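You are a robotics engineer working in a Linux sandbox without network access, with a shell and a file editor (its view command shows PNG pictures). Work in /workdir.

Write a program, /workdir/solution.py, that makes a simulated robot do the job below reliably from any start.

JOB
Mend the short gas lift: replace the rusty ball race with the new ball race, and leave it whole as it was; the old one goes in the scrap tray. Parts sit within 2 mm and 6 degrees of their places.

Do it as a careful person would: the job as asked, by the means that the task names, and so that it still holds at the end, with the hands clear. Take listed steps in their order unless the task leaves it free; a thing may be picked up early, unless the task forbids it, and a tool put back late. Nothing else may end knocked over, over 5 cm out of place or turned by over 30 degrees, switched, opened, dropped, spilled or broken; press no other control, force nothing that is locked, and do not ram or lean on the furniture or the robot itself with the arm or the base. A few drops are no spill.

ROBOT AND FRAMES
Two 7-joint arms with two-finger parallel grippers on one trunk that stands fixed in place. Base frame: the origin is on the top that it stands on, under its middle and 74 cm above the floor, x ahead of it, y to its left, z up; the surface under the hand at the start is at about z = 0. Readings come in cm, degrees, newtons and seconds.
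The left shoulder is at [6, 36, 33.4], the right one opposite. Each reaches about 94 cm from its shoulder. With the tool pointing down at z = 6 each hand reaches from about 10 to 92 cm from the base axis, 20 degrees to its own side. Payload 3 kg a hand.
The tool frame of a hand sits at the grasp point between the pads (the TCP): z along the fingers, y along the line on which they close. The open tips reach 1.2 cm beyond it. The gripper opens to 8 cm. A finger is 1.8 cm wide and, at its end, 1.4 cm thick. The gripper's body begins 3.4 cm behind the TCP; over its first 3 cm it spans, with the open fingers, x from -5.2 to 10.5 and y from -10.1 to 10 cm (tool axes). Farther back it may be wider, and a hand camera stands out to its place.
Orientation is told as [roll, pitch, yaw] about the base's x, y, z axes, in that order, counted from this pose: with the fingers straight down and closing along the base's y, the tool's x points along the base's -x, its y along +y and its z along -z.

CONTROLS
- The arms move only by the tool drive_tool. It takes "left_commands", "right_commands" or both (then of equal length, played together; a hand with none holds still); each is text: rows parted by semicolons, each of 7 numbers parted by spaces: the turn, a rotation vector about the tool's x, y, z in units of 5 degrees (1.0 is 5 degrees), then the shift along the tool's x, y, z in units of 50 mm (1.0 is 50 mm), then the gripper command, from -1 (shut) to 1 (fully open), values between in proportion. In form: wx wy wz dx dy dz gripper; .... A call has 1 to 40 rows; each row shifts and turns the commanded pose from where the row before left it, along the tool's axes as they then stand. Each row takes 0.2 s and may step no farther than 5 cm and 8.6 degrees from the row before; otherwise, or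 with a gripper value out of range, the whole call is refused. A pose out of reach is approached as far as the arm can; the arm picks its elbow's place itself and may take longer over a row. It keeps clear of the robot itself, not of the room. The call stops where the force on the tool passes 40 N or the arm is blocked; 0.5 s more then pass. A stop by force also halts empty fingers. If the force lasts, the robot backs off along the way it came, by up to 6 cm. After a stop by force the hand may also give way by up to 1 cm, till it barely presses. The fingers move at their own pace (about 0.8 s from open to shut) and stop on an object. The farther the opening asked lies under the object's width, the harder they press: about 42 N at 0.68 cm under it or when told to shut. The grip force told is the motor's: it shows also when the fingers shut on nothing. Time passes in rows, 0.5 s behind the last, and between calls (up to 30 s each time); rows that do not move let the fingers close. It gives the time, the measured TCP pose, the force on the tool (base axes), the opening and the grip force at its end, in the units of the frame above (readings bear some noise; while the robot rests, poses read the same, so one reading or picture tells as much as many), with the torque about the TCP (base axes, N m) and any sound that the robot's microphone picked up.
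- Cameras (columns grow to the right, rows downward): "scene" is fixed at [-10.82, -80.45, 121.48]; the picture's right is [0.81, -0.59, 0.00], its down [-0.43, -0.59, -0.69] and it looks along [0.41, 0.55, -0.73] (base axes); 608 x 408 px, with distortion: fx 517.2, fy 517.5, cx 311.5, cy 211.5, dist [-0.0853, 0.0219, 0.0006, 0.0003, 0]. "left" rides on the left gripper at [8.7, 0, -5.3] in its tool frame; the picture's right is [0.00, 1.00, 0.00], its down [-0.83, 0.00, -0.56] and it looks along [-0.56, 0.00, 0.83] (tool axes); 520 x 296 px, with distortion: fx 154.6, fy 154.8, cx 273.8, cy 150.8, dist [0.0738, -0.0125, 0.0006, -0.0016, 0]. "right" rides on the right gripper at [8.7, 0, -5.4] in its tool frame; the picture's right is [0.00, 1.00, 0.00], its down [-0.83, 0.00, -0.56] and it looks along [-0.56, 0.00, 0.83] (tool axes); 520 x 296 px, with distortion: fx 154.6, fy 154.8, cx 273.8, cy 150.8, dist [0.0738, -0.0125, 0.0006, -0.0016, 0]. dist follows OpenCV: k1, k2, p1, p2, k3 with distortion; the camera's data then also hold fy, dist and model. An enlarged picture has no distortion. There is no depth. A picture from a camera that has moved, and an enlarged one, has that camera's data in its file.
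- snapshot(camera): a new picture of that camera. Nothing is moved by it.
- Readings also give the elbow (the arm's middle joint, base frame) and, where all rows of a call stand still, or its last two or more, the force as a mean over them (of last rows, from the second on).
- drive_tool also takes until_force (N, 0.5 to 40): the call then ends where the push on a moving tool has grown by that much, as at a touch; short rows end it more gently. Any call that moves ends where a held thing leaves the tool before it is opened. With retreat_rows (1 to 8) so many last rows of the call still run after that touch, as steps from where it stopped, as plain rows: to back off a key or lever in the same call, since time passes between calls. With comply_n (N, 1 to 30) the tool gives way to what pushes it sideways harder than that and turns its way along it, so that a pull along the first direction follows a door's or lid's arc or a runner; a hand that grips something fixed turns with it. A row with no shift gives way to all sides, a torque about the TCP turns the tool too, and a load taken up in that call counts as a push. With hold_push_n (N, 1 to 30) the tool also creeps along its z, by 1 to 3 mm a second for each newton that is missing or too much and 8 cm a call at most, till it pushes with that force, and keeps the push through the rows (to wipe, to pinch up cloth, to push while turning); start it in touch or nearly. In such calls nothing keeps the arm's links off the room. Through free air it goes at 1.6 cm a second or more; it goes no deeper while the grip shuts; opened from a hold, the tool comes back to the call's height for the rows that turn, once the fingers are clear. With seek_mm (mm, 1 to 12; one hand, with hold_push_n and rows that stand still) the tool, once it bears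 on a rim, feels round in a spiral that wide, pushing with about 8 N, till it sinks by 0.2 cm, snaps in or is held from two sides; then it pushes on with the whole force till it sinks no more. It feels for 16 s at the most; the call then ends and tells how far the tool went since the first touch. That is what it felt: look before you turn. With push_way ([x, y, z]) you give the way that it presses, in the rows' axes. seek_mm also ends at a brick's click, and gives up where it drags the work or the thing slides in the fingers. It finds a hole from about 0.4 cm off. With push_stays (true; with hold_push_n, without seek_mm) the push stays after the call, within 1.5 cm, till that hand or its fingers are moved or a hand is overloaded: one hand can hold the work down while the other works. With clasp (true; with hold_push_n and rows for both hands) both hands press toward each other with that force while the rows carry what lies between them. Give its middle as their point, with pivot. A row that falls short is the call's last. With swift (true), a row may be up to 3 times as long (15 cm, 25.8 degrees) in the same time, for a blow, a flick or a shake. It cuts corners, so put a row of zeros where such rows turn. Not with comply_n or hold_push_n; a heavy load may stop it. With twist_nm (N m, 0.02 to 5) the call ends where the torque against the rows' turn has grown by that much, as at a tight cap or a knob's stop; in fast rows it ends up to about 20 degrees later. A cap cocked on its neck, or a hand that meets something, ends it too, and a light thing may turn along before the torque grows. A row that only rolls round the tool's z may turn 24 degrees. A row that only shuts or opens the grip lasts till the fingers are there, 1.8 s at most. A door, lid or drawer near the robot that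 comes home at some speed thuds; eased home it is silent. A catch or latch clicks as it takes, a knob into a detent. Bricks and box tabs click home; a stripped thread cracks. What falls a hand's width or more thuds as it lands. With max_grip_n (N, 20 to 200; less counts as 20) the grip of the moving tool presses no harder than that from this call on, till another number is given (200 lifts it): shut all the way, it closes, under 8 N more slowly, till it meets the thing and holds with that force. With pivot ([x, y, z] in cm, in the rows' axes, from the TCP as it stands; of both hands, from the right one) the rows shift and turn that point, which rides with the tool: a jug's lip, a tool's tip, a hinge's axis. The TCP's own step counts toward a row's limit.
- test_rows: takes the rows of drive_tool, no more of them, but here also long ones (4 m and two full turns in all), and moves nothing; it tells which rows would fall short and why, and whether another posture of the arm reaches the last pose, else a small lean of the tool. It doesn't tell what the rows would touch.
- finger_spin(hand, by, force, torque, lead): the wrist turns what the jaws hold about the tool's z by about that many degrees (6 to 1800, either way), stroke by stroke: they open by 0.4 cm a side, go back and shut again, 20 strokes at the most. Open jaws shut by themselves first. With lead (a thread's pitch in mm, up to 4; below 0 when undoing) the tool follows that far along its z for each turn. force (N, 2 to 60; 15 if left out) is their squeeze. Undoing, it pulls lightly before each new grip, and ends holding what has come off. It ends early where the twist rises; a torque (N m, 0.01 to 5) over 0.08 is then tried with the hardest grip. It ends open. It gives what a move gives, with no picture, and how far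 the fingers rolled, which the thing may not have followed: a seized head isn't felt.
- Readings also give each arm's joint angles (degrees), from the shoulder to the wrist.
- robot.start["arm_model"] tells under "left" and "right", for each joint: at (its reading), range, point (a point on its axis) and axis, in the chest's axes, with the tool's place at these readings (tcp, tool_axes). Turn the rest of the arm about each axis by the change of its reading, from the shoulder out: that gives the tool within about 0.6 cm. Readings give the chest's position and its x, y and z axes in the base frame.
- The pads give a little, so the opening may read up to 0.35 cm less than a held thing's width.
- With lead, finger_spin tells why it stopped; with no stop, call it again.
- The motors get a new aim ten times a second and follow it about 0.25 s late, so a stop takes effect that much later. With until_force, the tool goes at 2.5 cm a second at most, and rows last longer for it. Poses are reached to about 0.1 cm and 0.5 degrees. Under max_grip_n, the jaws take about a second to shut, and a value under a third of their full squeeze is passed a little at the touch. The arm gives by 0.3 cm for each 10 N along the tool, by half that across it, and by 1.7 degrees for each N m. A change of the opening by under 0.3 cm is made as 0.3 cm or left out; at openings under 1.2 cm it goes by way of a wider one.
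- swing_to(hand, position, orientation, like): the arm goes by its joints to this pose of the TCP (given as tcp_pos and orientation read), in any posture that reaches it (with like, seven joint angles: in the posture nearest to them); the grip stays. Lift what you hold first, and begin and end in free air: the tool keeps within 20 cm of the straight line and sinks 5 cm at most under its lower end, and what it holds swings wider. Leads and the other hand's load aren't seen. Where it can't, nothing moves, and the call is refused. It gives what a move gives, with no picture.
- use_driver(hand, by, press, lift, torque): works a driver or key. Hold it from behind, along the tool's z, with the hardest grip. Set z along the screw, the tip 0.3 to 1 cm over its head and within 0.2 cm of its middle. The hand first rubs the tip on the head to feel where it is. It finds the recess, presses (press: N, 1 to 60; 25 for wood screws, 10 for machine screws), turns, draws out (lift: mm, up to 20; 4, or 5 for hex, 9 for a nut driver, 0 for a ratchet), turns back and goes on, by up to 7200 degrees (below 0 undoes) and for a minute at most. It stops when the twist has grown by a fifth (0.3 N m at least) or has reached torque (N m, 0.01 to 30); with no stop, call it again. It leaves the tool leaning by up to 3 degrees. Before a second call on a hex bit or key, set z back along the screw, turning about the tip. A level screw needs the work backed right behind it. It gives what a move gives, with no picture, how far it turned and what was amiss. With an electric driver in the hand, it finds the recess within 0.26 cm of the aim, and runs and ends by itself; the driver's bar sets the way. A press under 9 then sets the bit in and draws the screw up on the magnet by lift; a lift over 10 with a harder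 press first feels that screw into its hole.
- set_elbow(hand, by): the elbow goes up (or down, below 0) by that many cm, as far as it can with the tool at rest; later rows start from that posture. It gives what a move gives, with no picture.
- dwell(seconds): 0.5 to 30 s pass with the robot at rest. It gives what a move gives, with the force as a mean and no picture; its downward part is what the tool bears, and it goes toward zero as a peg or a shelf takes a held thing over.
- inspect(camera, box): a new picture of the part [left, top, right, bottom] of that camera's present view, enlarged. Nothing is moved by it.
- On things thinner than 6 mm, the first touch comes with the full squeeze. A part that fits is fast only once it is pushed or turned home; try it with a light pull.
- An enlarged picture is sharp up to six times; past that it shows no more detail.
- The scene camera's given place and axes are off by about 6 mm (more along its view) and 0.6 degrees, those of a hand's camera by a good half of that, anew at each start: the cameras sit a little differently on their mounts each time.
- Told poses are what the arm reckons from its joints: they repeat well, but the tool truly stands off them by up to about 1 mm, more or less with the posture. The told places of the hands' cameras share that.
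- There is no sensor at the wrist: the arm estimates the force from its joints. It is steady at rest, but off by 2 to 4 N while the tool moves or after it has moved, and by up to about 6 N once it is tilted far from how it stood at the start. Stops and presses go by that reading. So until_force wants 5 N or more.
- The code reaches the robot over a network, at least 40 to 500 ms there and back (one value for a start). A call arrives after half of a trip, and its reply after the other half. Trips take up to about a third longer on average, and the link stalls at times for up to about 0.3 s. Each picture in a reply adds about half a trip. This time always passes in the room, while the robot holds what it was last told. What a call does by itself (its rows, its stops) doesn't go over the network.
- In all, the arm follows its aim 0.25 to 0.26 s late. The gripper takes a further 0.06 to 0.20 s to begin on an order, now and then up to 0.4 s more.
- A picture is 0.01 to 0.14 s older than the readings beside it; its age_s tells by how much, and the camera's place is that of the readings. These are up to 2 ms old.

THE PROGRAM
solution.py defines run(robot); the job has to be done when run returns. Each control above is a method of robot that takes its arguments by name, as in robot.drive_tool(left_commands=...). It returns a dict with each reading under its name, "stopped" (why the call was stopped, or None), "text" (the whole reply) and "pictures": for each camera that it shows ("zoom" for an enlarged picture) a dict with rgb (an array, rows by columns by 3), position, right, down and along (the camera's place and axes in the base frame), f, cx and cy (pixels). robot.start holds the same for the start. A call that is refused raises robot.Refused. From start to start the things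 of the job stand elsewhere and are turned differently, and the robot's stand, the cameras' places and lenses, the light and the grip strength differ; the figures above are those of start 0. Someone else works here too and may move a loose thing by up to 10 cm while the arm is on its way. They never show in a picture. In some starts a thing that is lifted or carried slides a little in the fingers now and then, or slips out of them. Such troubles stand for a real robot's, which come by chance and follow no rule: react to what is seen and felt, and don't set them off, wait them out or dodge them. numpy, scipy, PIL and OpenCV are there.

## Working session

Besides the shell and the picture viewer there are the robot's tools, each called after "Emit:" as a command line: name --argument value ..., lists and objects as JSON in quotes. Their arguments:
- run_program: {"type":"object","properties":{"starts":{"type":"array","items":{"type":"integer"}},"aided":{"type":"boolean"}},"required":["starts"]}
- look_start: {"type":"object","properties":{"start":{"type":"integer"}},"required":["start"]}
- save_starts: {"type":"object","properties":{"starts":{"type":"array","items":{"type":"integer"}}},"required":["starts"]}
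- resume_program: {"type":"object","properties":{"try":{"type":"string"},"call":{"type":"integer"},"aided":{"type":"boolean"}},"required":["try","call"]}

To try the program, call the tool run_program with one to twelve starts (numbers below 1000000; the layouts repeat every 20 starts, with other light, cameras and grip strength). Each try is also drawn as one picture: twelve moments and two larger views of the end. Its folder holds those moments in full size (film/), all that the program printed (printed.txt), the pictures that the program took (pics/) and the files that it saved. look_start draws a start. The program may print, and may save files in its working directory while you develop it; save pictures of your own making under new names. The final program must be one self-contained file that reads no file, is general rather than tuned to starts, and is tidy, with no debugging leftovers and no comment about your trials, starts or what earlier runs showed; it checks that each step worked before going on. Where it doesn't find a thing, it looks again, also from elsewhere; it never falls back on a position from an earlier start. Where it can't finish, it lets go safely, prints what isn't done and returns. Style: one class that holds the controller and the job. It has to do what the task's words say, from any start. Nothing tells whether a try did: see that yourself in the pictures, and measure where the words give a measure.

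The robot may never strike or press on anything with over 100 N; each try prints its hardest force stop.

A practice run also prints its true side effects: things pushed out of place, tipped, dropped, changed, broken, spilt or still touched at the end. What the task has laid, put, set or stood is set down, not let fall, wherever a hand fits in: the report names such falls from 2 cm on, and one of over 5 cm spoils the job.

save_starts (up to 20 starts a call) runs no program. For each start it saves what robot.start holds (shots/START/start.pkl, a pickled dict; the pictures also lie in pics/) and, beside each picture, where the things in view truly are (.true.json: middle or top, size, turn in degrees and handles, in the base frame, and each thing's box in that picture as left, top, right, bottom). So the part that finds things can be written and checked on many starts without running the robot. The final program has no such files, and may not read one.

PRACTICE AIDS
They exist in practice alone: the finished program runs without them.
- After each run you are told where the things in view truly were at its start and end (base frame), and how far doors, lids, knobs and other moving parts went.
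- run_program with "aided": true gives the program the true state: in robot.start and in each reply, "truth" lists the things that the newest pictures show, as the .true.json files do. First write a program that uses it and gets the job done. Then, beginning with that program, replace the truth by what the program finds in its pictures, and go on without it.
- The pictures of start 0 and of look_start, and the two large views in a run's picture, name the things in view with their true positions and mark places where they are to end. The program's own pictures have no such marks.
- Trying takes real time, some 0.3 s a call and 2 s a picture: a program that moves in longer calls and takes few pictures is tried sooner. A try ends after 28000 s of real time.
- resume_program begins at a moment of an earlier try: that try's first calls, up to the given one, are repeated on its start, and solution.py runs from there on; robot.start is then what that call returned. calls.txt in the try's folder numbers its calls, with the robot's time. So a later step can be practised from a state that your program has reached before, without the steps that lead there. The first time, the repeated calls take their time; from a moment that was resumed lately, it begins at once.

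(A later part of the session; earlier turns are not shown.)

```bash
cd /workdir; mkdir -p v; python3 -c "
import cv2,numpy as np
for k in range(2):
  for cam,name,n in (('scene','s',3),):
    ims=[cv2.imread(f'shots/{s}/pics/000_{cam}.png') for s in range(k*9,k*9+9)]
    cv2.imwrite(f'v/m_{name}{k}.png',np.vstack([np.hstack(ims[i*3:i*3+3]) for i in range(3)]))
ims=[cv2.imread(f'shots/{s}/pics/000_right.png') for s in range(20)]
cv2.imwrite(f'v/m_r.png',np.vstack([np.hstack(ims[i*4:i*4+4]) for i in range(5)]))
import pickle
for s in range(20):
    d=pickle.load(open(f'shots/{s}/start.pkl','rb'))
    print(s,d['left_tcp_pos'],d['left_orientation'],d['right_tcp_pos'],d['right_orientation'],d['chest position'],d['pictures']['scene']['position'],d['pictures']['scene']['f'],d['pictures']['right']['f'],d['pictures']['right']['rgb'].shape,d['pictures']['scene']['rgb'].shape, d['arm_model']['right']['point'][0], d['pictures']['right']['dist'])
"
```

```text
0 [57.1, 1.42, 43.27] [0.0, 0.1, 0.1] [38.2, -45.35, 45.56] [0.0, 0.0, 0.0] [-0.02, 0.0, 33.39] [-10.82 -80.45 121.48] 517.2 154.6 (296, 520, 3) (408, 608, 3) [6.0, -36.0, 0.0] [ 0.0738 -0.0125  0.0006 -0.0016  0.    ]
1 [48.06, -6.4, 43.98] [0.0, 0.0, 0.0] [39.4, -48.9, 45.51] [-0.3, -0.1, 0.4] [-0.0, 0.01, 33.4] [ 10.37 -94.03  67.85] 484.1 154.6 (296, 520, 3) (408, 608, 3) [6.0, -36.0, 0.0] [ 0.0738 -0.0125  0.0006 -0.0016  0.    ]
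2 [48.47, 2.47, 51.07] [0.0, 0.0, 0.1] [42.79, -45.74, 47.86] [0.0, 0.0, 0.0] [0.02, 0.01, 33.41] [ -2.53 -80.08  81.9 ] 480.2 154.6 (296, 520, 3) (408, 608, 3) [6.0, -36.0, 0.0] [ 0.0738 -0.0125  0.0006 -0.0016  0.    ]
3 [40.9, -3.55, 47.64] [0.1, 0.1, 0.1] [43.43, -54.32, 45.97] [0.0, 0.0, 0.0] [0.0, 0.0, 33.41] [-4.33 18.24 93.93] 391.0 154.6 (296, 520, 3) (408, 608, 3) [6.0, -36.0, 0.0] [ 0.0738 -0.0125  0.0006 -0.0016  0.    ]
4 [48.53, 1.04, 43.58] [0.0, 0.0, 0.0] [42.24, -55.55, 47.78] [0.0, 0.0, 0.1] [-0.01, -0.0, 33.38] [-19.19  37.04  67.51] 450.2 154.6 (296, 520, 3) (408, 608, 3) [6.0, -36.0, 0.0] [ 0.0738 -0.0125  0.0006 -0.0016  0.    ]
5 [55.65, 9.96, 45.46] [0.1, -0.1, 0.0] [47.56, -41.82, 48.86] [0.0, 0.0, -0.1] [-0.02, 0.01, 33.42] [-7.03 26.46 94.64] 405.5 154.6 (296, 520, 3) (408, 608, 3) [6.0, -36.0, 0.0] [ 0.0738 -0.0125  0.0006 -0.0016  0.    ]
6 [48.47, 1.52, 48.58] [0.1, -0.1, 0.0] [42.82, -45.6, 43.14] [0.0, 0.0, 0.1] [0.0, 0.01, 33.39] [-15.24  35.97  73.26] 438.8 154.6 (296, 520, 3) (408, 608, 3) [6.0, -36.0, 0.0] [ 0.0738 -0.0125  0.0006 -0.0016  0.    ]
7 [48.38, 3.66, 41.98] [0.0, 0.0, 0.0] [52.88, -38.62, 46.17] [0.0, 0.0, 0.0] [-0.01, -0.01, 33.4] [  1.62 -74.3   84.69] 517.2 154.6 (296, 520, 3) (408, 608, 3) [6.0, -36.0, 0.0] [ 0.0738 -0.0125  0.0006 -0.0016  0.    ]
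8 [54.8, 0.64, 50.51] [0.0, 0.0, 0.1] [33.47, -46.63, 44.14] [0.0, 0.0, 0.0] [0.0, 0.0, 33.39] [-3.82 27.37 92.2 ] 424.0 154.6 (296, 520, 3) (408, 608, 3) [6.0, -36.0, 0.0] [ 0.0738 -0.0125  0.0006 -0.0016  0.    ]
9 [48.1, -6.36, 43.54] [0.0, 0.0, 0.0] [40.03, -40.96, 46.54] [0.1, 0.1, -0.1] [0.0, 0.01, 33.4] [  1.88 -83.25  82.01] 517.2 154.6 (296, 520, 3) (408, 608, 3) [6.0, -36.0, 0.0] [ 0.0738 -0.0125  0.0006 -0.0016  0.    ]
10 [40.91, 3.5, 50.69] [0.0, 0.0, 0.1] [43.11, -40.59, 40.83] [0.1, 0.0, 0.0] [0.01, 0.01, 33.4] [  2.46 -86.93  72.37] 470.2 154.6 (296, 520, 3) (408, 608, 3) [6.0, -36.0, 0.0] [ 0.0738 -0.0125  0.0006 -0.0016  0.    ]
11 [40.76, -5.0, 51.17] [0.0, 0.0, 0.1] [38.69, -48.65, 45.18] [0.0, 0.0, 0.0] [-0.0, -0.01, 33.41] [-23.68  37.43  68.1 ] 455.5 154.6 (296, 520, 3) (408, 608, 3) [6.0, -36.0, 0.0] [ 0.0738 -0.0125  0.0006 -0.0016  0.    ]
12 [58.19, -2.65, 43.16] [0.0, 0.0, 0.0] [48.09, -48.31, 46.78] [0.0, 0.0, 0.0] [-0.01, 0.01, 33.4] [-9.06 19.53 88.81] 383.8 154.6 (296, 520, 3) (408, 608, 3) [6.0, -36.0, 0.0] [ 0.0738 -0.0125  0.0006 -0.0016  0.    ]
13 [52.42, 0.77, 42.4] [0.1, 0.0, -0.1] [47.99, -49.98, 43.87] [0.0, 0.0, 0.0] [0.0, 0.01, 33.4] [  1.99 -77.01  85.66] 517.2 154.6 (296, 520, 3) (408, 608, 3) [6.0, -36.0, 0.0] [ 0.0738 -0.0125  0.0006 -0.0016  0.    ]
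14 [40.5, 6.57, 50.6] [0.0, -0.1, 0.0] [47.48, -27.8, 41.67] [0.0, 0.0, -0.1] [-0.01, 0.02, 33.4] [  6.81 -76.08  75.78] 472.7 154.6 (296, 520, 3) (408, 608, 3) [6.0, -36.0, 0.0] [ 0.0738 -0.0125  0.0006 -0.0016  0.    ]
15 [40.67, 5.74, 45.82] [0.3, 0.1, -0.2] [45.09, -47.47, 44.58] [0.0, 0.0, 0.1] [-0.0, 0.01, 33.39] [ -0.68 -79.73  79.22] 517.2 154.6 (296, 520, 3) (408, 608, 3) [6.0, -36.0, 0.0] [ 0.0738 -0.0125  0.0006 -0.0016  0.    ]
16 [40.9, -3.65, 47.53] [-0.1, 0.0, 0.0] [46.78, -49.4, 49.29] [0.0, 0.0, 0.0] [-0.01, 0.0, 33.38] [ -1.99 -81.12  85.16] 517.2 154.6 (296, 520, 3) (408, 608, 3) [6.0, -36.0, 0.0] [ 0.0738 -0.0125  0.0006 -0.0016  0.    ]
17 [48.47, -2.23, 49.96] [0.0, 0.0, 0.0] [35.68, -47.82, 47.41] [0.0, 0.0, 0.0] [-0.0, 0.01, 33.41] [ -4.82 -79.88  78.64] 516.5 154.6 (296, 520, 3) (408, 608, 3) [6.0, -36.0, 0.0] [ 0.0738 -0.0125  0.0006 -0.0016  0.    ]
18 [53.97, -1.19, 46.98] [0.0, 0.0, 0.1] [41.14, -46.58, 44.61] [0.0, 0.1, 0.1] [-0.0, -0.01, 33.38] [  8.8  -89.83  76.44] 488.2 154.6 (296, 520, 3) (408, 608, 3) [6.0, -36.0, 0.0] [ 0.0738 -0.0125  0.0006 -0.0016  0.    ]
19 [48.41, -3.02, 47.57] [0.0, 0.0, 0.0] [30.23, -45.08, 44.14] [0.1, 0.0, 0.0] [0.01, -0.01, 33.42] [-10.53  18.72  98.57] 432.6 154.6 (296, 520, 3) (408, 608, 3) [6.0, -36.0, 0.0] [ 0.0738 -0.0125  0.0006 -0.0016  0.    ]
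```

View /workdir/v/m_s0.png

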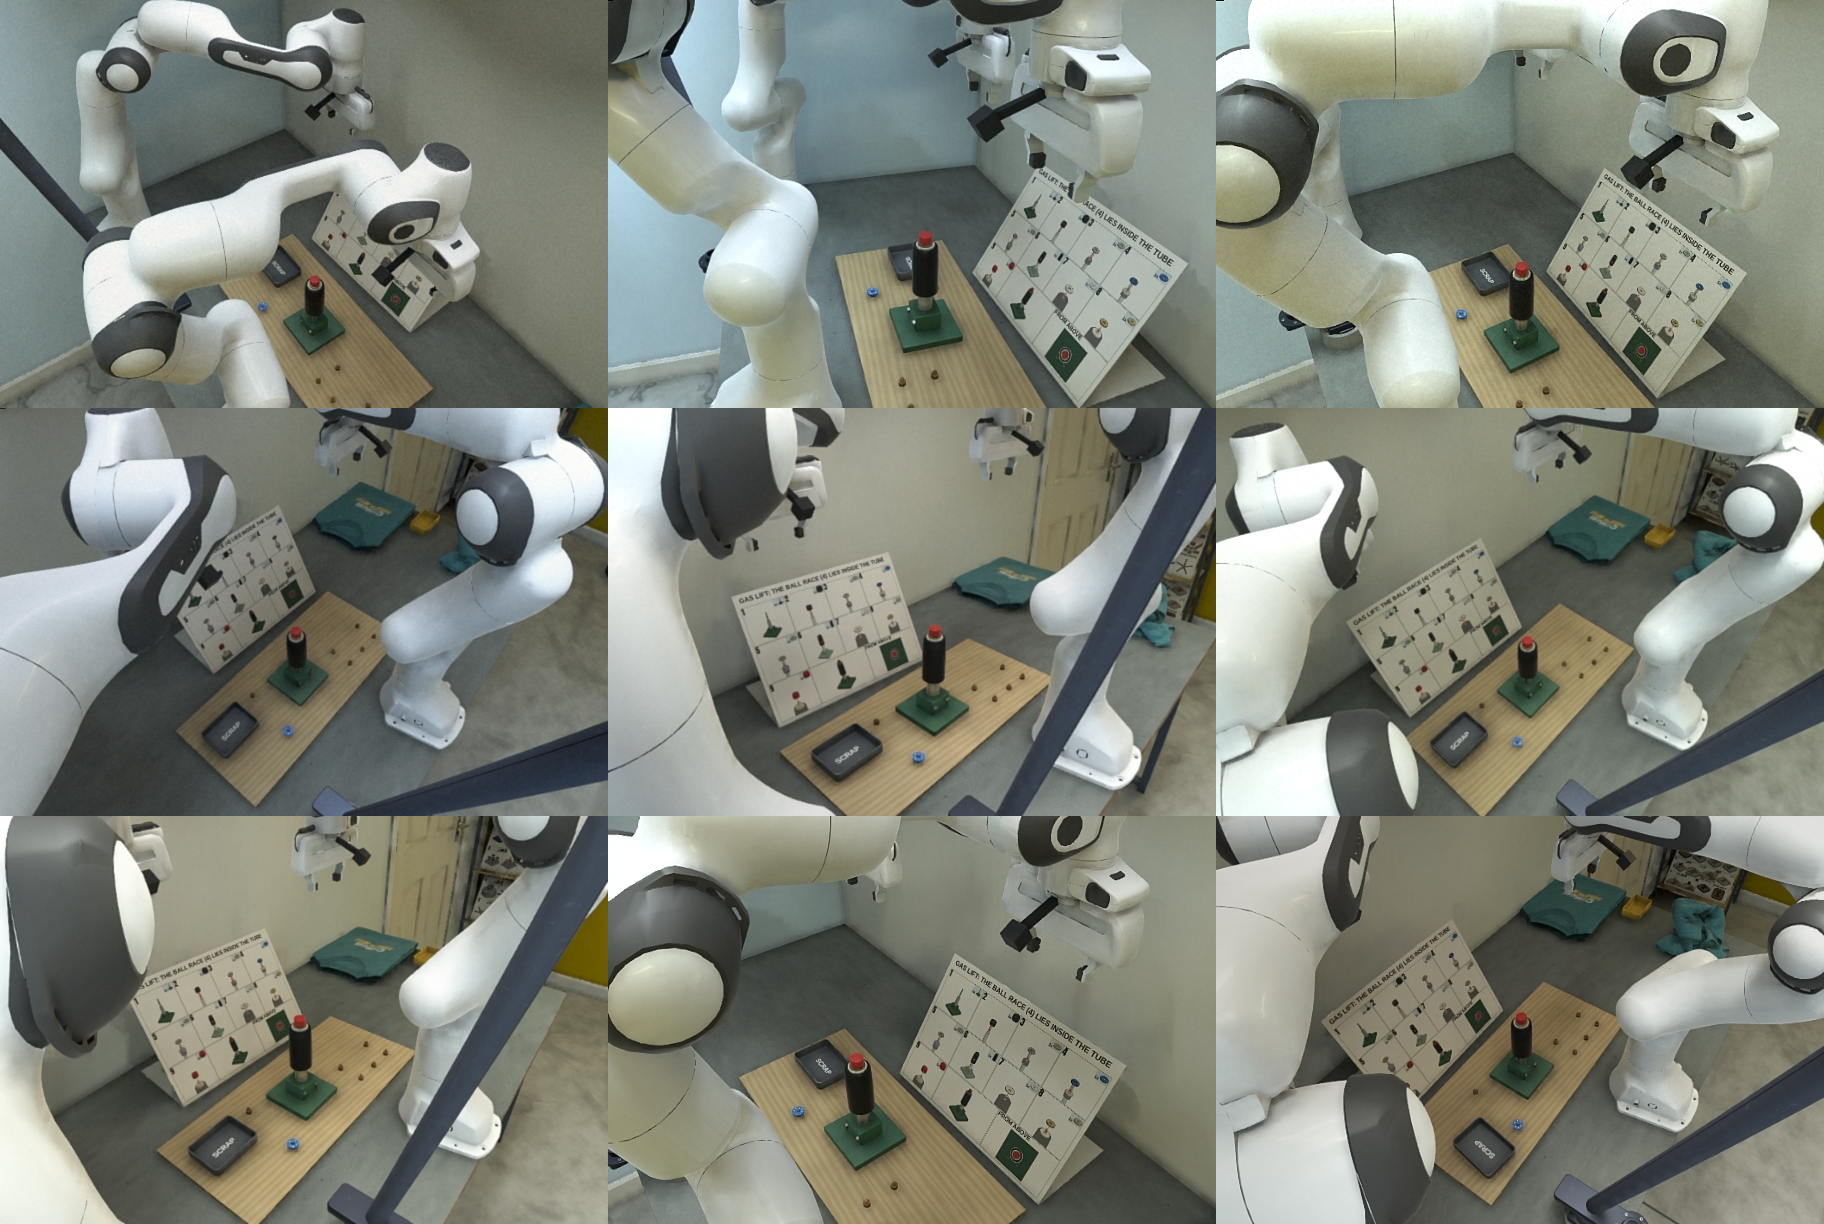

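View /workdir/v/m_r.png

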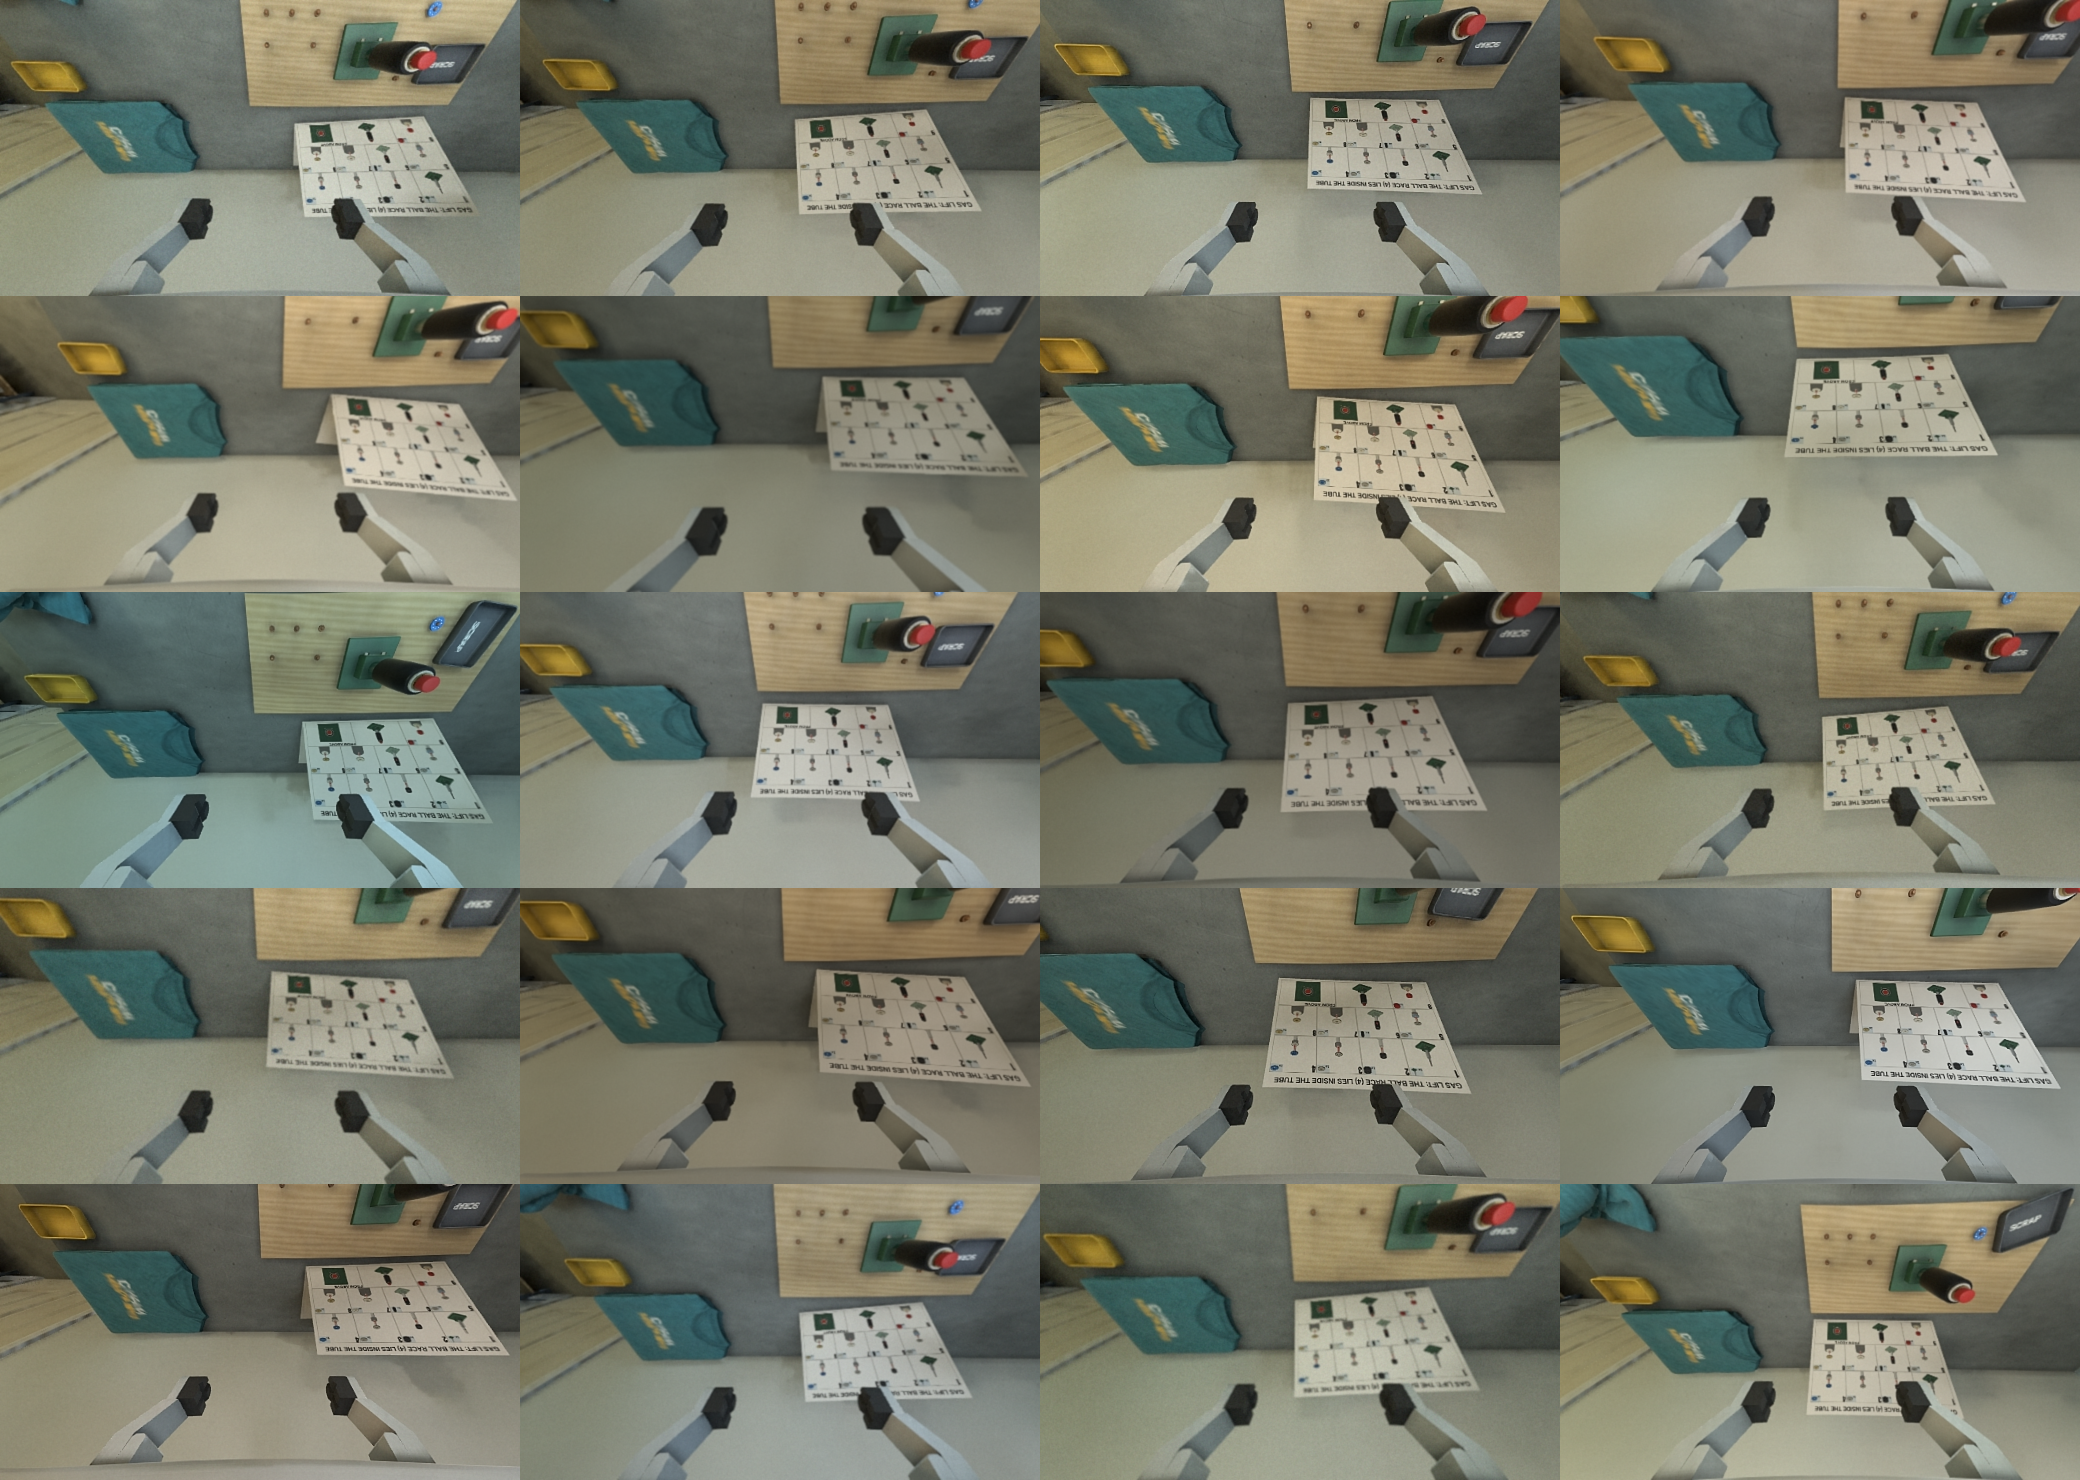

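```bash
cd /workdir; cat > lib.py <<'EOF'
import numpy as np, cv2, json, pickle
from scipy.spatial.transform import Rotation as Rot
R0=np.diag([-1.0,1.0,-1.0])
def rpy2R(o): return Rot.from_euler('xyz',o,degrees=True).as_matrix()@R0
def R2rpy(R): return Rot.from_matrix(R@R0.T).as_euler('xyz',degrees=True)
class X:
    def __init__(s,robot):
        s.r=robot; s.last=dict(robot.start); s.g={'left':1.0,'right':1.0}; s.n=0
    def upd(s,d):
        s.last.update(d); return d
    def pose(s,h): return np.array(s.last[h+'_tcp_pos'],float), rpy2R(s.last[h+'_orientation'])
    def rows(s,h,p,R=None,g=None,step=4.0,ang=8.0,still=0):
        p0,Ra=s.pose(h)
        if R is None: R=Ra
        if g is not None: s.g[h]=g
        p=np.array(p,float); rv=Rot.from_matrix(Ra.T@R).as_rotvec()
        n=max(1,int(np.ceil(max(np.linalg.norm(p-p0)/step,np.degrees(np.linalg.norm(rv))/ang))))
        out=[];Rc=Ra
        for i in range(n):
            d=Rc.T@((p-p0)/n)
            out.append(list(np.degrees(rv/n)/5)+list(d/5)+[s.g[h]])
            Rc=Rc@Rot.from_rotvec(rv/n).as_matrix()
        out+=[[0]*6+[s.g[h]]]*still
        return out
    def drive(s,h,rows,**k):
        t=';'.join(' '.join('%.5f'%v for v in r) for r in rows)
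        return s.upd(s.r.drive_tool(**{h+'_commands':t},**k))
    def go(s,h,p,R=None,g=None,step=4.0,ang=8.0,still=0,**k):
        rows=s.rows(h,p,R,g,step,ang,still)
        for i in range(0,len(rows),40):
            d=s.drive(h,rows[i:i+40],**k)
            if d['stopped']: break
        s.say(h,'go %s'%np.round(p,2),d)
        return d
    def grip(s,h,w,n=1,**k):
        s.g[h]=max(-1,min(1,w/4-1))
        d=s.drive(h,[[0]*6+[s.g[h]]]*n,**k); s.say(h,'grip %.2f'%w,d); return d
    def say(s,h,m,d):
        L=s.last
        print('t=%.1f'%L['time'],h,m,'->',L[h+'_tcp_pos'],L[h+'_orientation'],'F',L[h+'_wrist_force'],'M',L[h+'_moment'],'w',L[h+'_grip_width'],L[h+'_grip_force'],'stop',d.get('stopped'),[k for k in d if 'sound' in k and print(d[k])],flush=True)
    def save(s,name,p):
        cv2.imwrite(name+'.png',p['rgb'][:,:,::-1])
        json.dump({k:(v.tolist() if hasattr(v,'tolist') else v) for k,v in p.items() if k!='rgb'},open(name+'.json','w'))
    def snap(s,cam,name=None):
        d=s.r.snapshot(camera=cam); p=d['pictures'][cam]
        if name: s.save(name,p)
        return p
    def zoom(s,cam,box,name=None):
        d=s.r.inspect(camera=cam,box=[int(round(b)) for b in box]); p=d['pictures']['zoom']
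        if name: s.save(name,p)
        return p
def proj(p,X):
    X=np.atleast_2d(np.array(X,float))-np.array(p['position'])
    x=X@np.array(p['right']);y=X@np.array(p['down']);z=X@np.array(p['along'])
    x,y=x/z,y/z
    if p.get('dist') is not None:
        k1,k2,p1,p2,k3=p['dist']; r2=x*x+y*y; k=1+k1*r2+k2*r2**2+k3*r2**3
        x,y=x*k+2*p1*x*y+p2*(r2+2*x*x),y*k+p1*(r2+2*y*y)+2*p2*x*y
    return np.stack([p['f']*x+p['cx'],p.get('fy',p['f'])*y+p['cy']],1)
def ray(p,uv):
    uv=np.atleast_2d(np.array(uv,float))
    K=np.array([[p['f'],0,p['cx']],[0,p.get('fy',p['f']),p['cy']],[0,0,1]])
    n=cv2.undistortPoints(uv[:,None,:],K,np.array(p['dist']) if p.get('dist') is not None else None)[:,0]
    return n[:,:1]*np.array(p['right'])+n[:,1:]*np.array(p['down'])+np.array(p['along'])
def onz(p,uv,z):
    d=ray(p,uv); o=np.array(p['position']); return o+d*((z-o[2])/d[:,2:3])
def load(name):
    p=json.load(open(name+'.json')); p['rgb']=cv2.imread(name+'.png')[:,:,::-1].copy(); return p
EOF
cat > mk.sh <<'EOF'
#!/bin/bash
cat lib.py $1 > solution.py
EOF
chmod +x mk.sh
cat > e1.py <<'EOF'
def run(robot):
    x=X(robot)
    sc=robot.start['pictures']['scene']
    p=x.zoom('scene',[285,130,560,390],'leaf_all'); print({k:(v if k!='rgb' else v.shape) for k,v in p.items()})
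    for i,b in enumerate([[290,135,420,265],[380,170,510,300],[430,200,560,330],[290,200,420,330],[370,260,500,390]]):
        x.zoom('scene',b,'leaf_%d'%i)
    for nm,P,r in (('top',[32,-17,21],30),('lift',[32,-17,12],80),('race',[24,-4,2],20),('tray',[35,5,2],45),('pegs',[30,-40,2],50)):
        u,v=proj(sc,P)[0]; x.zoom('scene',[u-r,max(0,v-r),u+r,min(408,v+r)],'z_'+nm)
    d=x.go('right',[45,-27,35],rpy2R([0,0,0]))
    print(d['text']); print(d.keys(), d['pictures'].keys())
    p=x.snap('right','r1')
    for i,P in enumerate([[60,-12,20],[60,-27,20],[60,-42,20],[54,-12,7],[54,-27,7],[54,-42,7]]):
        u,v=proj(p,P)[0]; r=55
        q=x.zoom('right',[max(0,u-r),max(0,v-r),min(520,u+r),min(296,v+r)],'rl_%d'%i)
    print({k:(v if k!='rgb' else v.shape) for k,v in q.items()})
EOF
./mk.sh e1.py
```

```text
(no output)
```

Emit:
run_program --starts '[7]' --aided true

```text
start 7: the program ran to its end; ended at 13 s after 19 calls; force stops 0; side effects: none; picture: runs/002_start7/film.png
truly, at the start (base frame, cm): new ball race middle [24.0, -4.0, 2.0], turned -90.0 degrees; outer tube middle [32.0, -17.0, 15.5], turned -90.0 degrees; nylon washer middle [32.0, -17.0, 20.6], turned -90.0 degrees; end washer middle [32.0, -17.0, 21.0], turned -90.0 degrees; retaining cap middle [32.0, -17.0, 22.0], turned -90.0 degrees; lift scrap top [35.0, 5.0, 1.3], turned -90.0 degrees; gas lift leaflet middle [57.9, -27.4, 13.3], turned -89.0 degrees; scrap tray middle [35.0, 5.0, 2.2], turned -90.0 degrees
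truly, at the end (base frame, cm): new ball race middle [24.0, -4.0, 2.0], turned -90.0 degrees; outer tube middle [32.0, -17.0, 15.5], turned -90.0 degrees; nylon washer middle [32.0, -17.0, 20.6], turned -90.0 degrees; end washer middle [32.0, -17.0, 21.0], turned -90.0 degrees; retaining cap middle [32.0, -17.0, 22.0], turned -90.0 degrees; lift scrap top [35.0, 5.0, 1.3], turned -90.0 degrees; gas lift leaflet middle [57.9, -27.4, 13.3], turned -89.0 degrees; clamped gas spring middle [32.0, -17.0, 11.6], turned -90.0 degrees; gas lift kit board middle [32.0, -17.0, 1.3], turned -90.0 degrees; scrap tray middle [35.0, 5.0, 2.2], turned -90.0 degrees
{'position': array([  1.62, -74.3 ,  84.69]), 'right': array([ 0.7977, -0.603 ,  0.    ]), 'down': array([-0.3947, -0.5222, -0.756 ]), 'along': array([ 0.4559,  0.6031, -0.6546]), 'f': 794.2, 'cx': 128.3, 'cy': 127.8, 'age_s': 0.033, 'rgb': (410, 608, 3)}
t=8.4 right go [ 45 -27  35] -> [44.95, -27.03, 35.03] [-0.1, 0.0, 0.0] F [2.9, 0.1, 0.1] M [-0.1, 0.36, 0.14] w 8.0 0.1 stop None []
time: 8.4
left_tcp_pos: [48.37, 3.66, 41.98]
left_orientation: [0.0, 0.0, 0.0]
left_wrist_force: [-0.1, 0.1, -0.1]
left_moment: [-0.02, -0.01, 0.01]
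left_grip_width: 8.0
left_grip_force: 0.0
left_joint angles: [30.1, -5.2, 7.0, 111.6, 0.7, 73.6, 36.9]
left_elbow: [10.09, 32.51, 65.59]
right_tcp_pos: [44.95, -27.03, 35.03]
right_orientation: [-0.1, 0.0, 0.0]
right_wrist_force: [2.9, 0.1, 0.1]
right_moment: [-0.1, 0.36, 0.14]
right_grip_width: 8.0
right_grip_force: 0.1
right_joint angles: [4.1, -27.1, 8.1, 143.1, 4.0, 63.9, 9.6]
right_elbow: [-1.2, -35.41, 65.3]
right joints allow a turn about the tool's z of: [160.0, -270.0]
chest position: [-0.01, -0.01, 33.4]
chest axes: [[1.0, 0.0, 0.0], [0.0, 1.0, 0.0], [0.0, 0.0, 1.0]]
dict_keys(['stopped', 'text', 'time', 'left_tcp_pos', 'left_orientation', 'left_wrist_force', 'left_moment', 'left_grip_width', 'left_grip_force', 'left_joint angles', 'left_elbow', 'right_tcp_pos', 'right_orientation', 'right_wrist_force', 'right_moment', 'right_grip_width', 'right_grip_force', 'right_joint angles', 'right_elbow', "right joints allow a turn about the tool's z of", 'chest position', 'chest axes', 'truth', 'pictures']) dict_keys([])
{'position': array([ 36.27, -26.95,  40.37]), 'right': array([ 6.e-04,  1.e+00, -3.e-04]), 'down': array([ 8.261e-01, -3.000e-04,  5.634e-01]), 'along': array([ 5.634e-01, -6.000e-04, -8.261e-01]), 'f': 420.2, 'cx': 424.2, 'cy': 191.9, 'age_s': 0.016, 'rgb': (295, 520, 3)}
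```

```bash
cd /workdir; ls runs/002_start7 runs/002_start7/*/; cat runs/002_start7/calls.txt
```

```text
runs/002_start7:
calls.txt
film
film.png
leaf_0.json
leaf_0.png
leaf_1.json
leaf_1.png
leaf_2.json
leaf_2.png
leaf_3.json
leaf_3.png
leaf_4.json
leaf_4.png
leaf_all.json
leaf_all.png
pics
printed.txt
r1.json
r1.png
rl_0.json
rl_0.png
rl_1.json
rl_1.png
rl_2.json
rl_2.png
rl_3.json
rl_3.png
rl_4.json
rl_4.png
rl_5.json
rl_5.png
solution.py
z_lift.json
z_lift.png
z_pegs.json
z_pegs.png
z_race.json
z_race.png
z_top.json
z_top.png
z_tray.json
z_tray.png

runs/002_start7/film/:
00_0s.png
01_0s.png
02_6s.png
03_6s.png
04_6s.png
05_6s.png
06_11s.png
07_11s.png
08_11s.png
09_11s.png
10_13s.png
11_13s.png

runs/002_start7/pics/:
000_left.json
000_left.png
000_right.json
000_right.png
000_scene.json
000_scene.png
001_zoom.json
001_zoom.png
002_zoom.json
002_zoom.png
003_zoom.json
003_zoom.png
004_zoom.json
004_zoom.png
005_zoom.json
005_zoom.png
006_zoom.json
006_zoom.png
007_zoom.json
007_zoom.png
008_zoom.json
008_zoom.png
009_zoom.json
009_zoom.png
010_zoom.json
010_zoom.png
012_zoom.json
012_zoom.png
014_right.json
014_right.png
015_zoom.json
015_zoom.png
016_zoom.json
016_zoom.png
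017_zoom.json
017_zoom.png
018_zoom.json
018_zoom.png
020_zoom.json
020_zoom.png
021_zoom.json
021_zoom.png
1 0.2 s inspect
2 0.8 s inspect
3 1.4 s inspect
4 2.0 s inspect
5 2.6 s inspect
6 3.2 s inspect
7 3.8 s inspect
8 4.4 s inspect
9 5.0 s inspect
10 5.6 s inspect
11 6.1 s inspect
12 8.4 s drive_tool
13 8.8 s snapshot
14 9.4 s inspect
15 9.9 s inspect
16 10.5 s inspect
17 11.1 s inspect
18 11.6 s inspect
19 12.2 s inspect
```

```bash
cd /workdir; cat > mont.py <<'EOF'
import sys,cv2,numpy as np
def mont(out,files,cols=3,scale=1.0,label=True):
    ims=[cv2.imread(f) if isinstance(f,str) else f for f in files]
    if scale!=1: ims=[cv2.resize(i,None,fx=scale,fy=scale,interpolation=cv2.INTER_CUBIC if scale>1 else cv2.INTER_AREA) for i in ims]
    H=max(i.shape[0] for i in ims);W=max(i.shape[1] for i in ims)
    rows=-(-len(ims)//cols); M=np.zeros((rows*H,cols*W,3),np.uint8)
    for k,i in enumerate(ims):
        y,x=k//cols*H,k%cols*W; M[y:y+i.shape[0],x:x+i.shape[1]]=i
        if label and isinstance(files[k],str): cv2.putText(M,files[k].split('/')[-1][:-4],(x+3,y+14),0,0.5,(0,255,255),1)
    cv2.imwrite(out,M)
if __name__=='__main__':
    mont(sys.argv[1],sys.argv[4:],int(sys.argv[2]),float(sys.argv[3]))
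EOF
R=runs/002_start7; python3 mont.py v/a.png 3 1 $R/leaf_all.png $R/leaf_[0-4].png; python3 mont.py v/b.png 3 1 $R/z_*.png $R/r1.png;  python3 mont.py v/c.png 3 1 $R/rl_*.png
```

```text
(no output)
```

View /workdir/v/a.png

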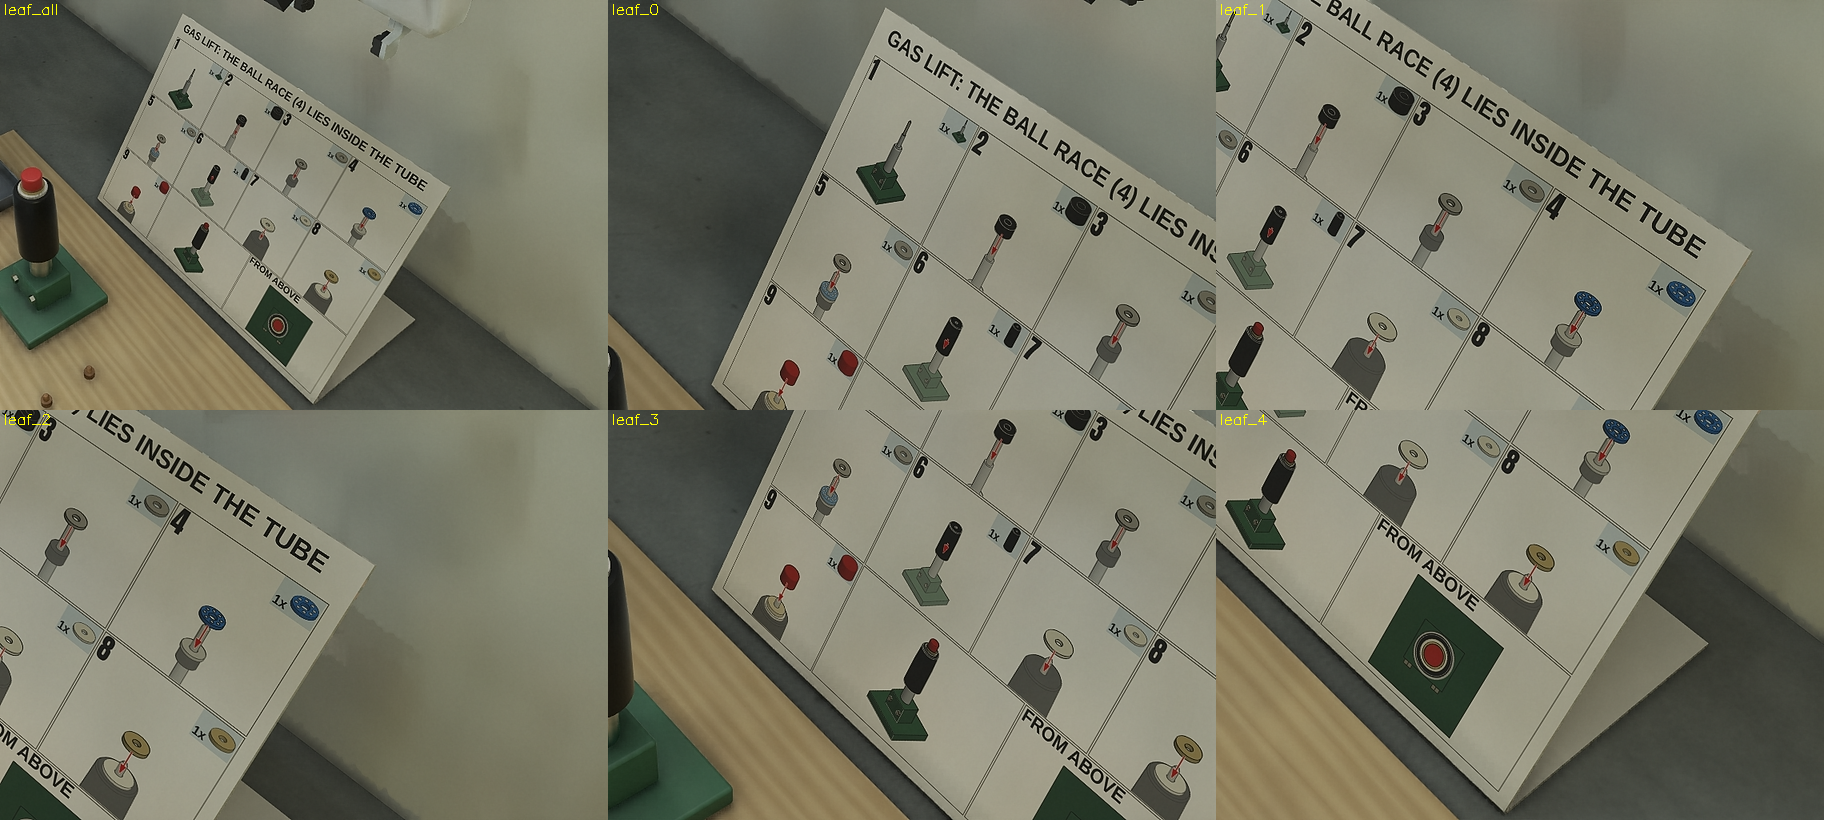

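View /workdir/v/b.png

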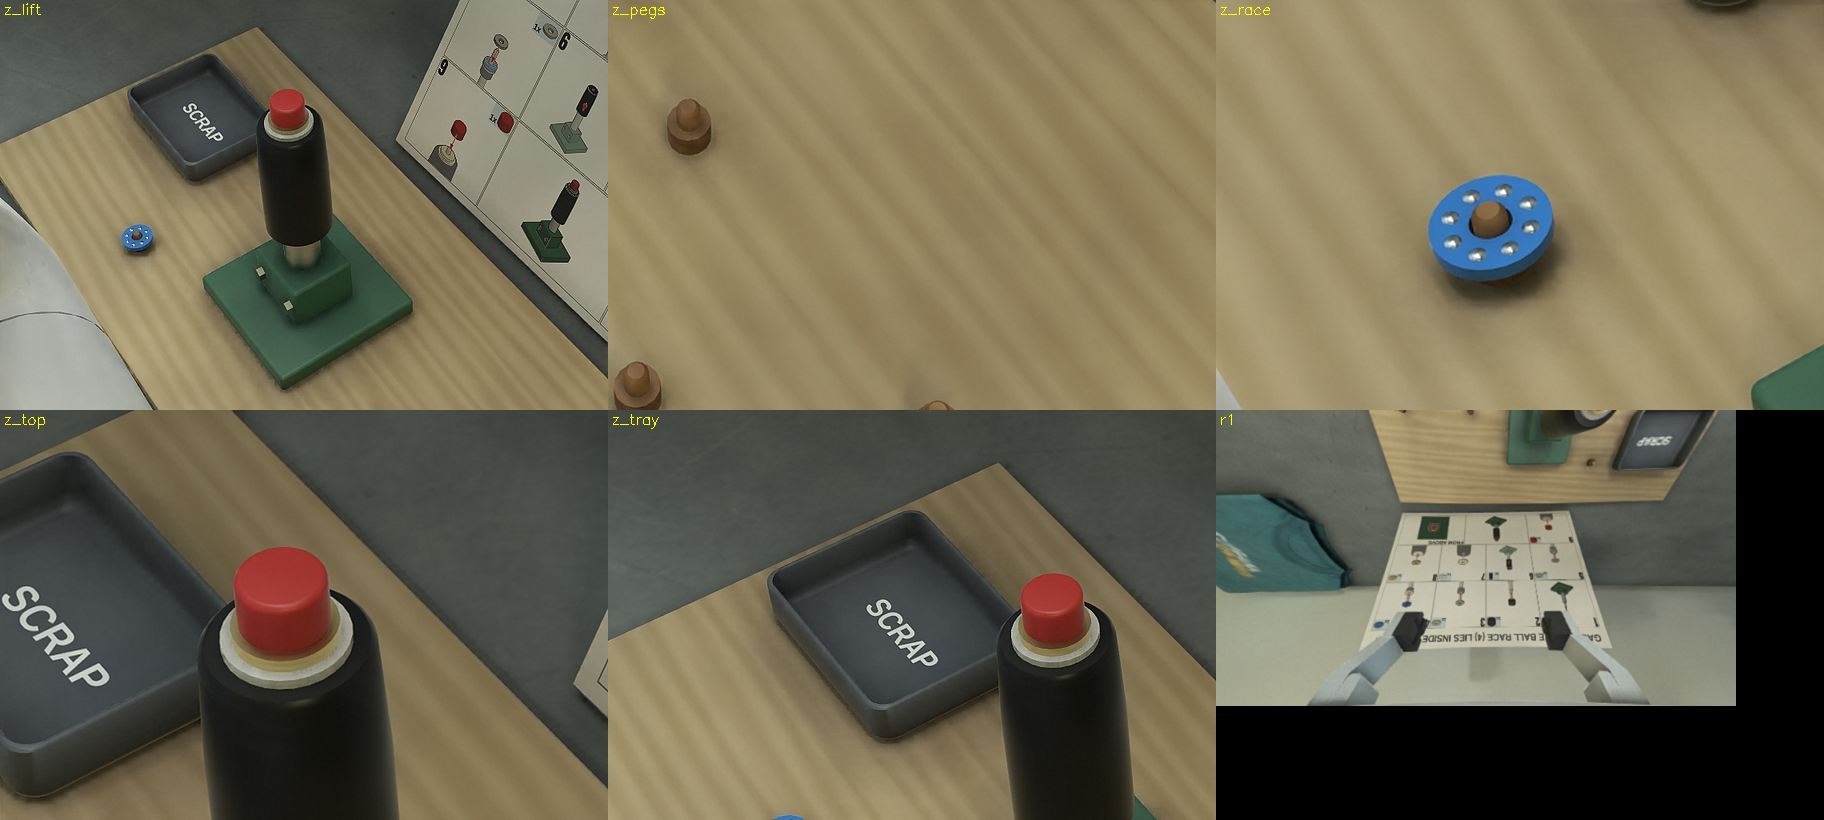

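View /workdir/v/c.png

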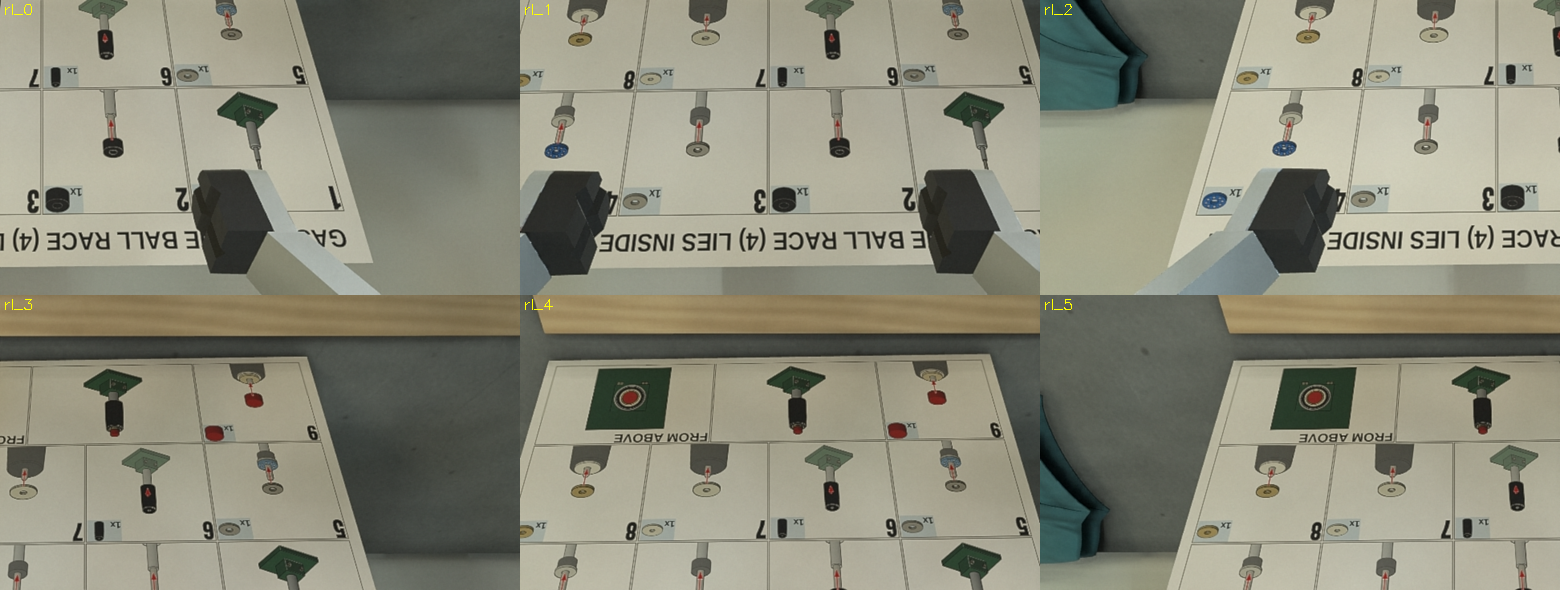

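```bash
cd /workdir; cat >> lib.py <<'EOF'
def zat(x,cam,P,name,half=43,p=None):
    if p is None:
        if cam=='scene': p=x.r.start['pictures']['scene']
        else:
            t,R=x.pose(cam)
            p=dict(position=t+R@np.array([8.7,0,-5.35]),right=R@np.array([0,1.,0]),down=R@np.array([-.827,0,-.562]),along=R@np.array([-.562,0,.827]),f=154.6,cx=273.8,cy=150.8,dist=[0.0738,-0.0125,0.0006,-0.0016,0])
    W,H=(608,408) if cam=='scene' else (520,296)
    u,v=proj(p,P)[0]; hv=half*H/W
    u=np.clip(u,half,W-half); v=np.clip(v,hv,H-hv)
    return x.zoom(cam,[u-half,v-hv,u+half,v+hv],name)
EOF
cat > e2.py <<'EOF'
def run(robot):
    x=X(robot); h='right'
    A=np.array([32,-17,0.])
    d=x.go(h,[30,-38,25],rpy2R([0,0,0])); x.snap(h,'pegs')
    d=x.go(h,[26,-38,14],rpy2R([0,0,0])); x.snap(h,'pegs2')
    x.go(h,[26,-38,30])
    d=x.go(h,A+[0,0,30],rpy2R([0,0,0]))
    print(json.dumps(d['truth']))
    x.snap(h,'a'); zat(x,h,A+[0,0,22],'a_z')
    t,R=x.pose(h)
    zat(x,h,t+R@[0,4.5,0],'f_open1');zat(x,h,t+R@[0,-4.5,0],'f_open2')
    zat(x,'scene',t,'f_scene')
    x.grip(h,3.4); zat(x,h,t,'f_34',60);zat(x,'scene',t,'f_scene34',50)
    x.grip(h,0); zat(x,h,t,'f_0');zat(x,'scene',t,'f_scene0',50)
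    x.grip(h,4.5)
    x.go(h,A+[0,0,22.8],step=2,until_force=8)
    zat(x,h,A+[0,0,22],'b_z',60);zat(x,'scene',A+[0,0,22],'b_s',50)
    x.grip(h,0)
    zat(x,h,A+[0,0,22],'c_z',60);zat(x,'scene',A+[0,0,22],'c_s',50)
    for i in range(8):
        x.drive(h,[[0,0,0,0,0,-0.04,-1]]); x.say(h,'pull',x.last); print(x.last['text'].split('chest axes')[1][50:])
    x.go(h,A+[0,0,28])
    zat(x,h,A+[0,0,22],'d_z');zat(x,'scene',A+[0,0,22],'d_s',50)
    zat(x,h,A+[0,0,27],'d_held')
    print(json.dumps(x.last['truth']))
EOF
./mk.sh e2.py
```

```text
(no output)
```

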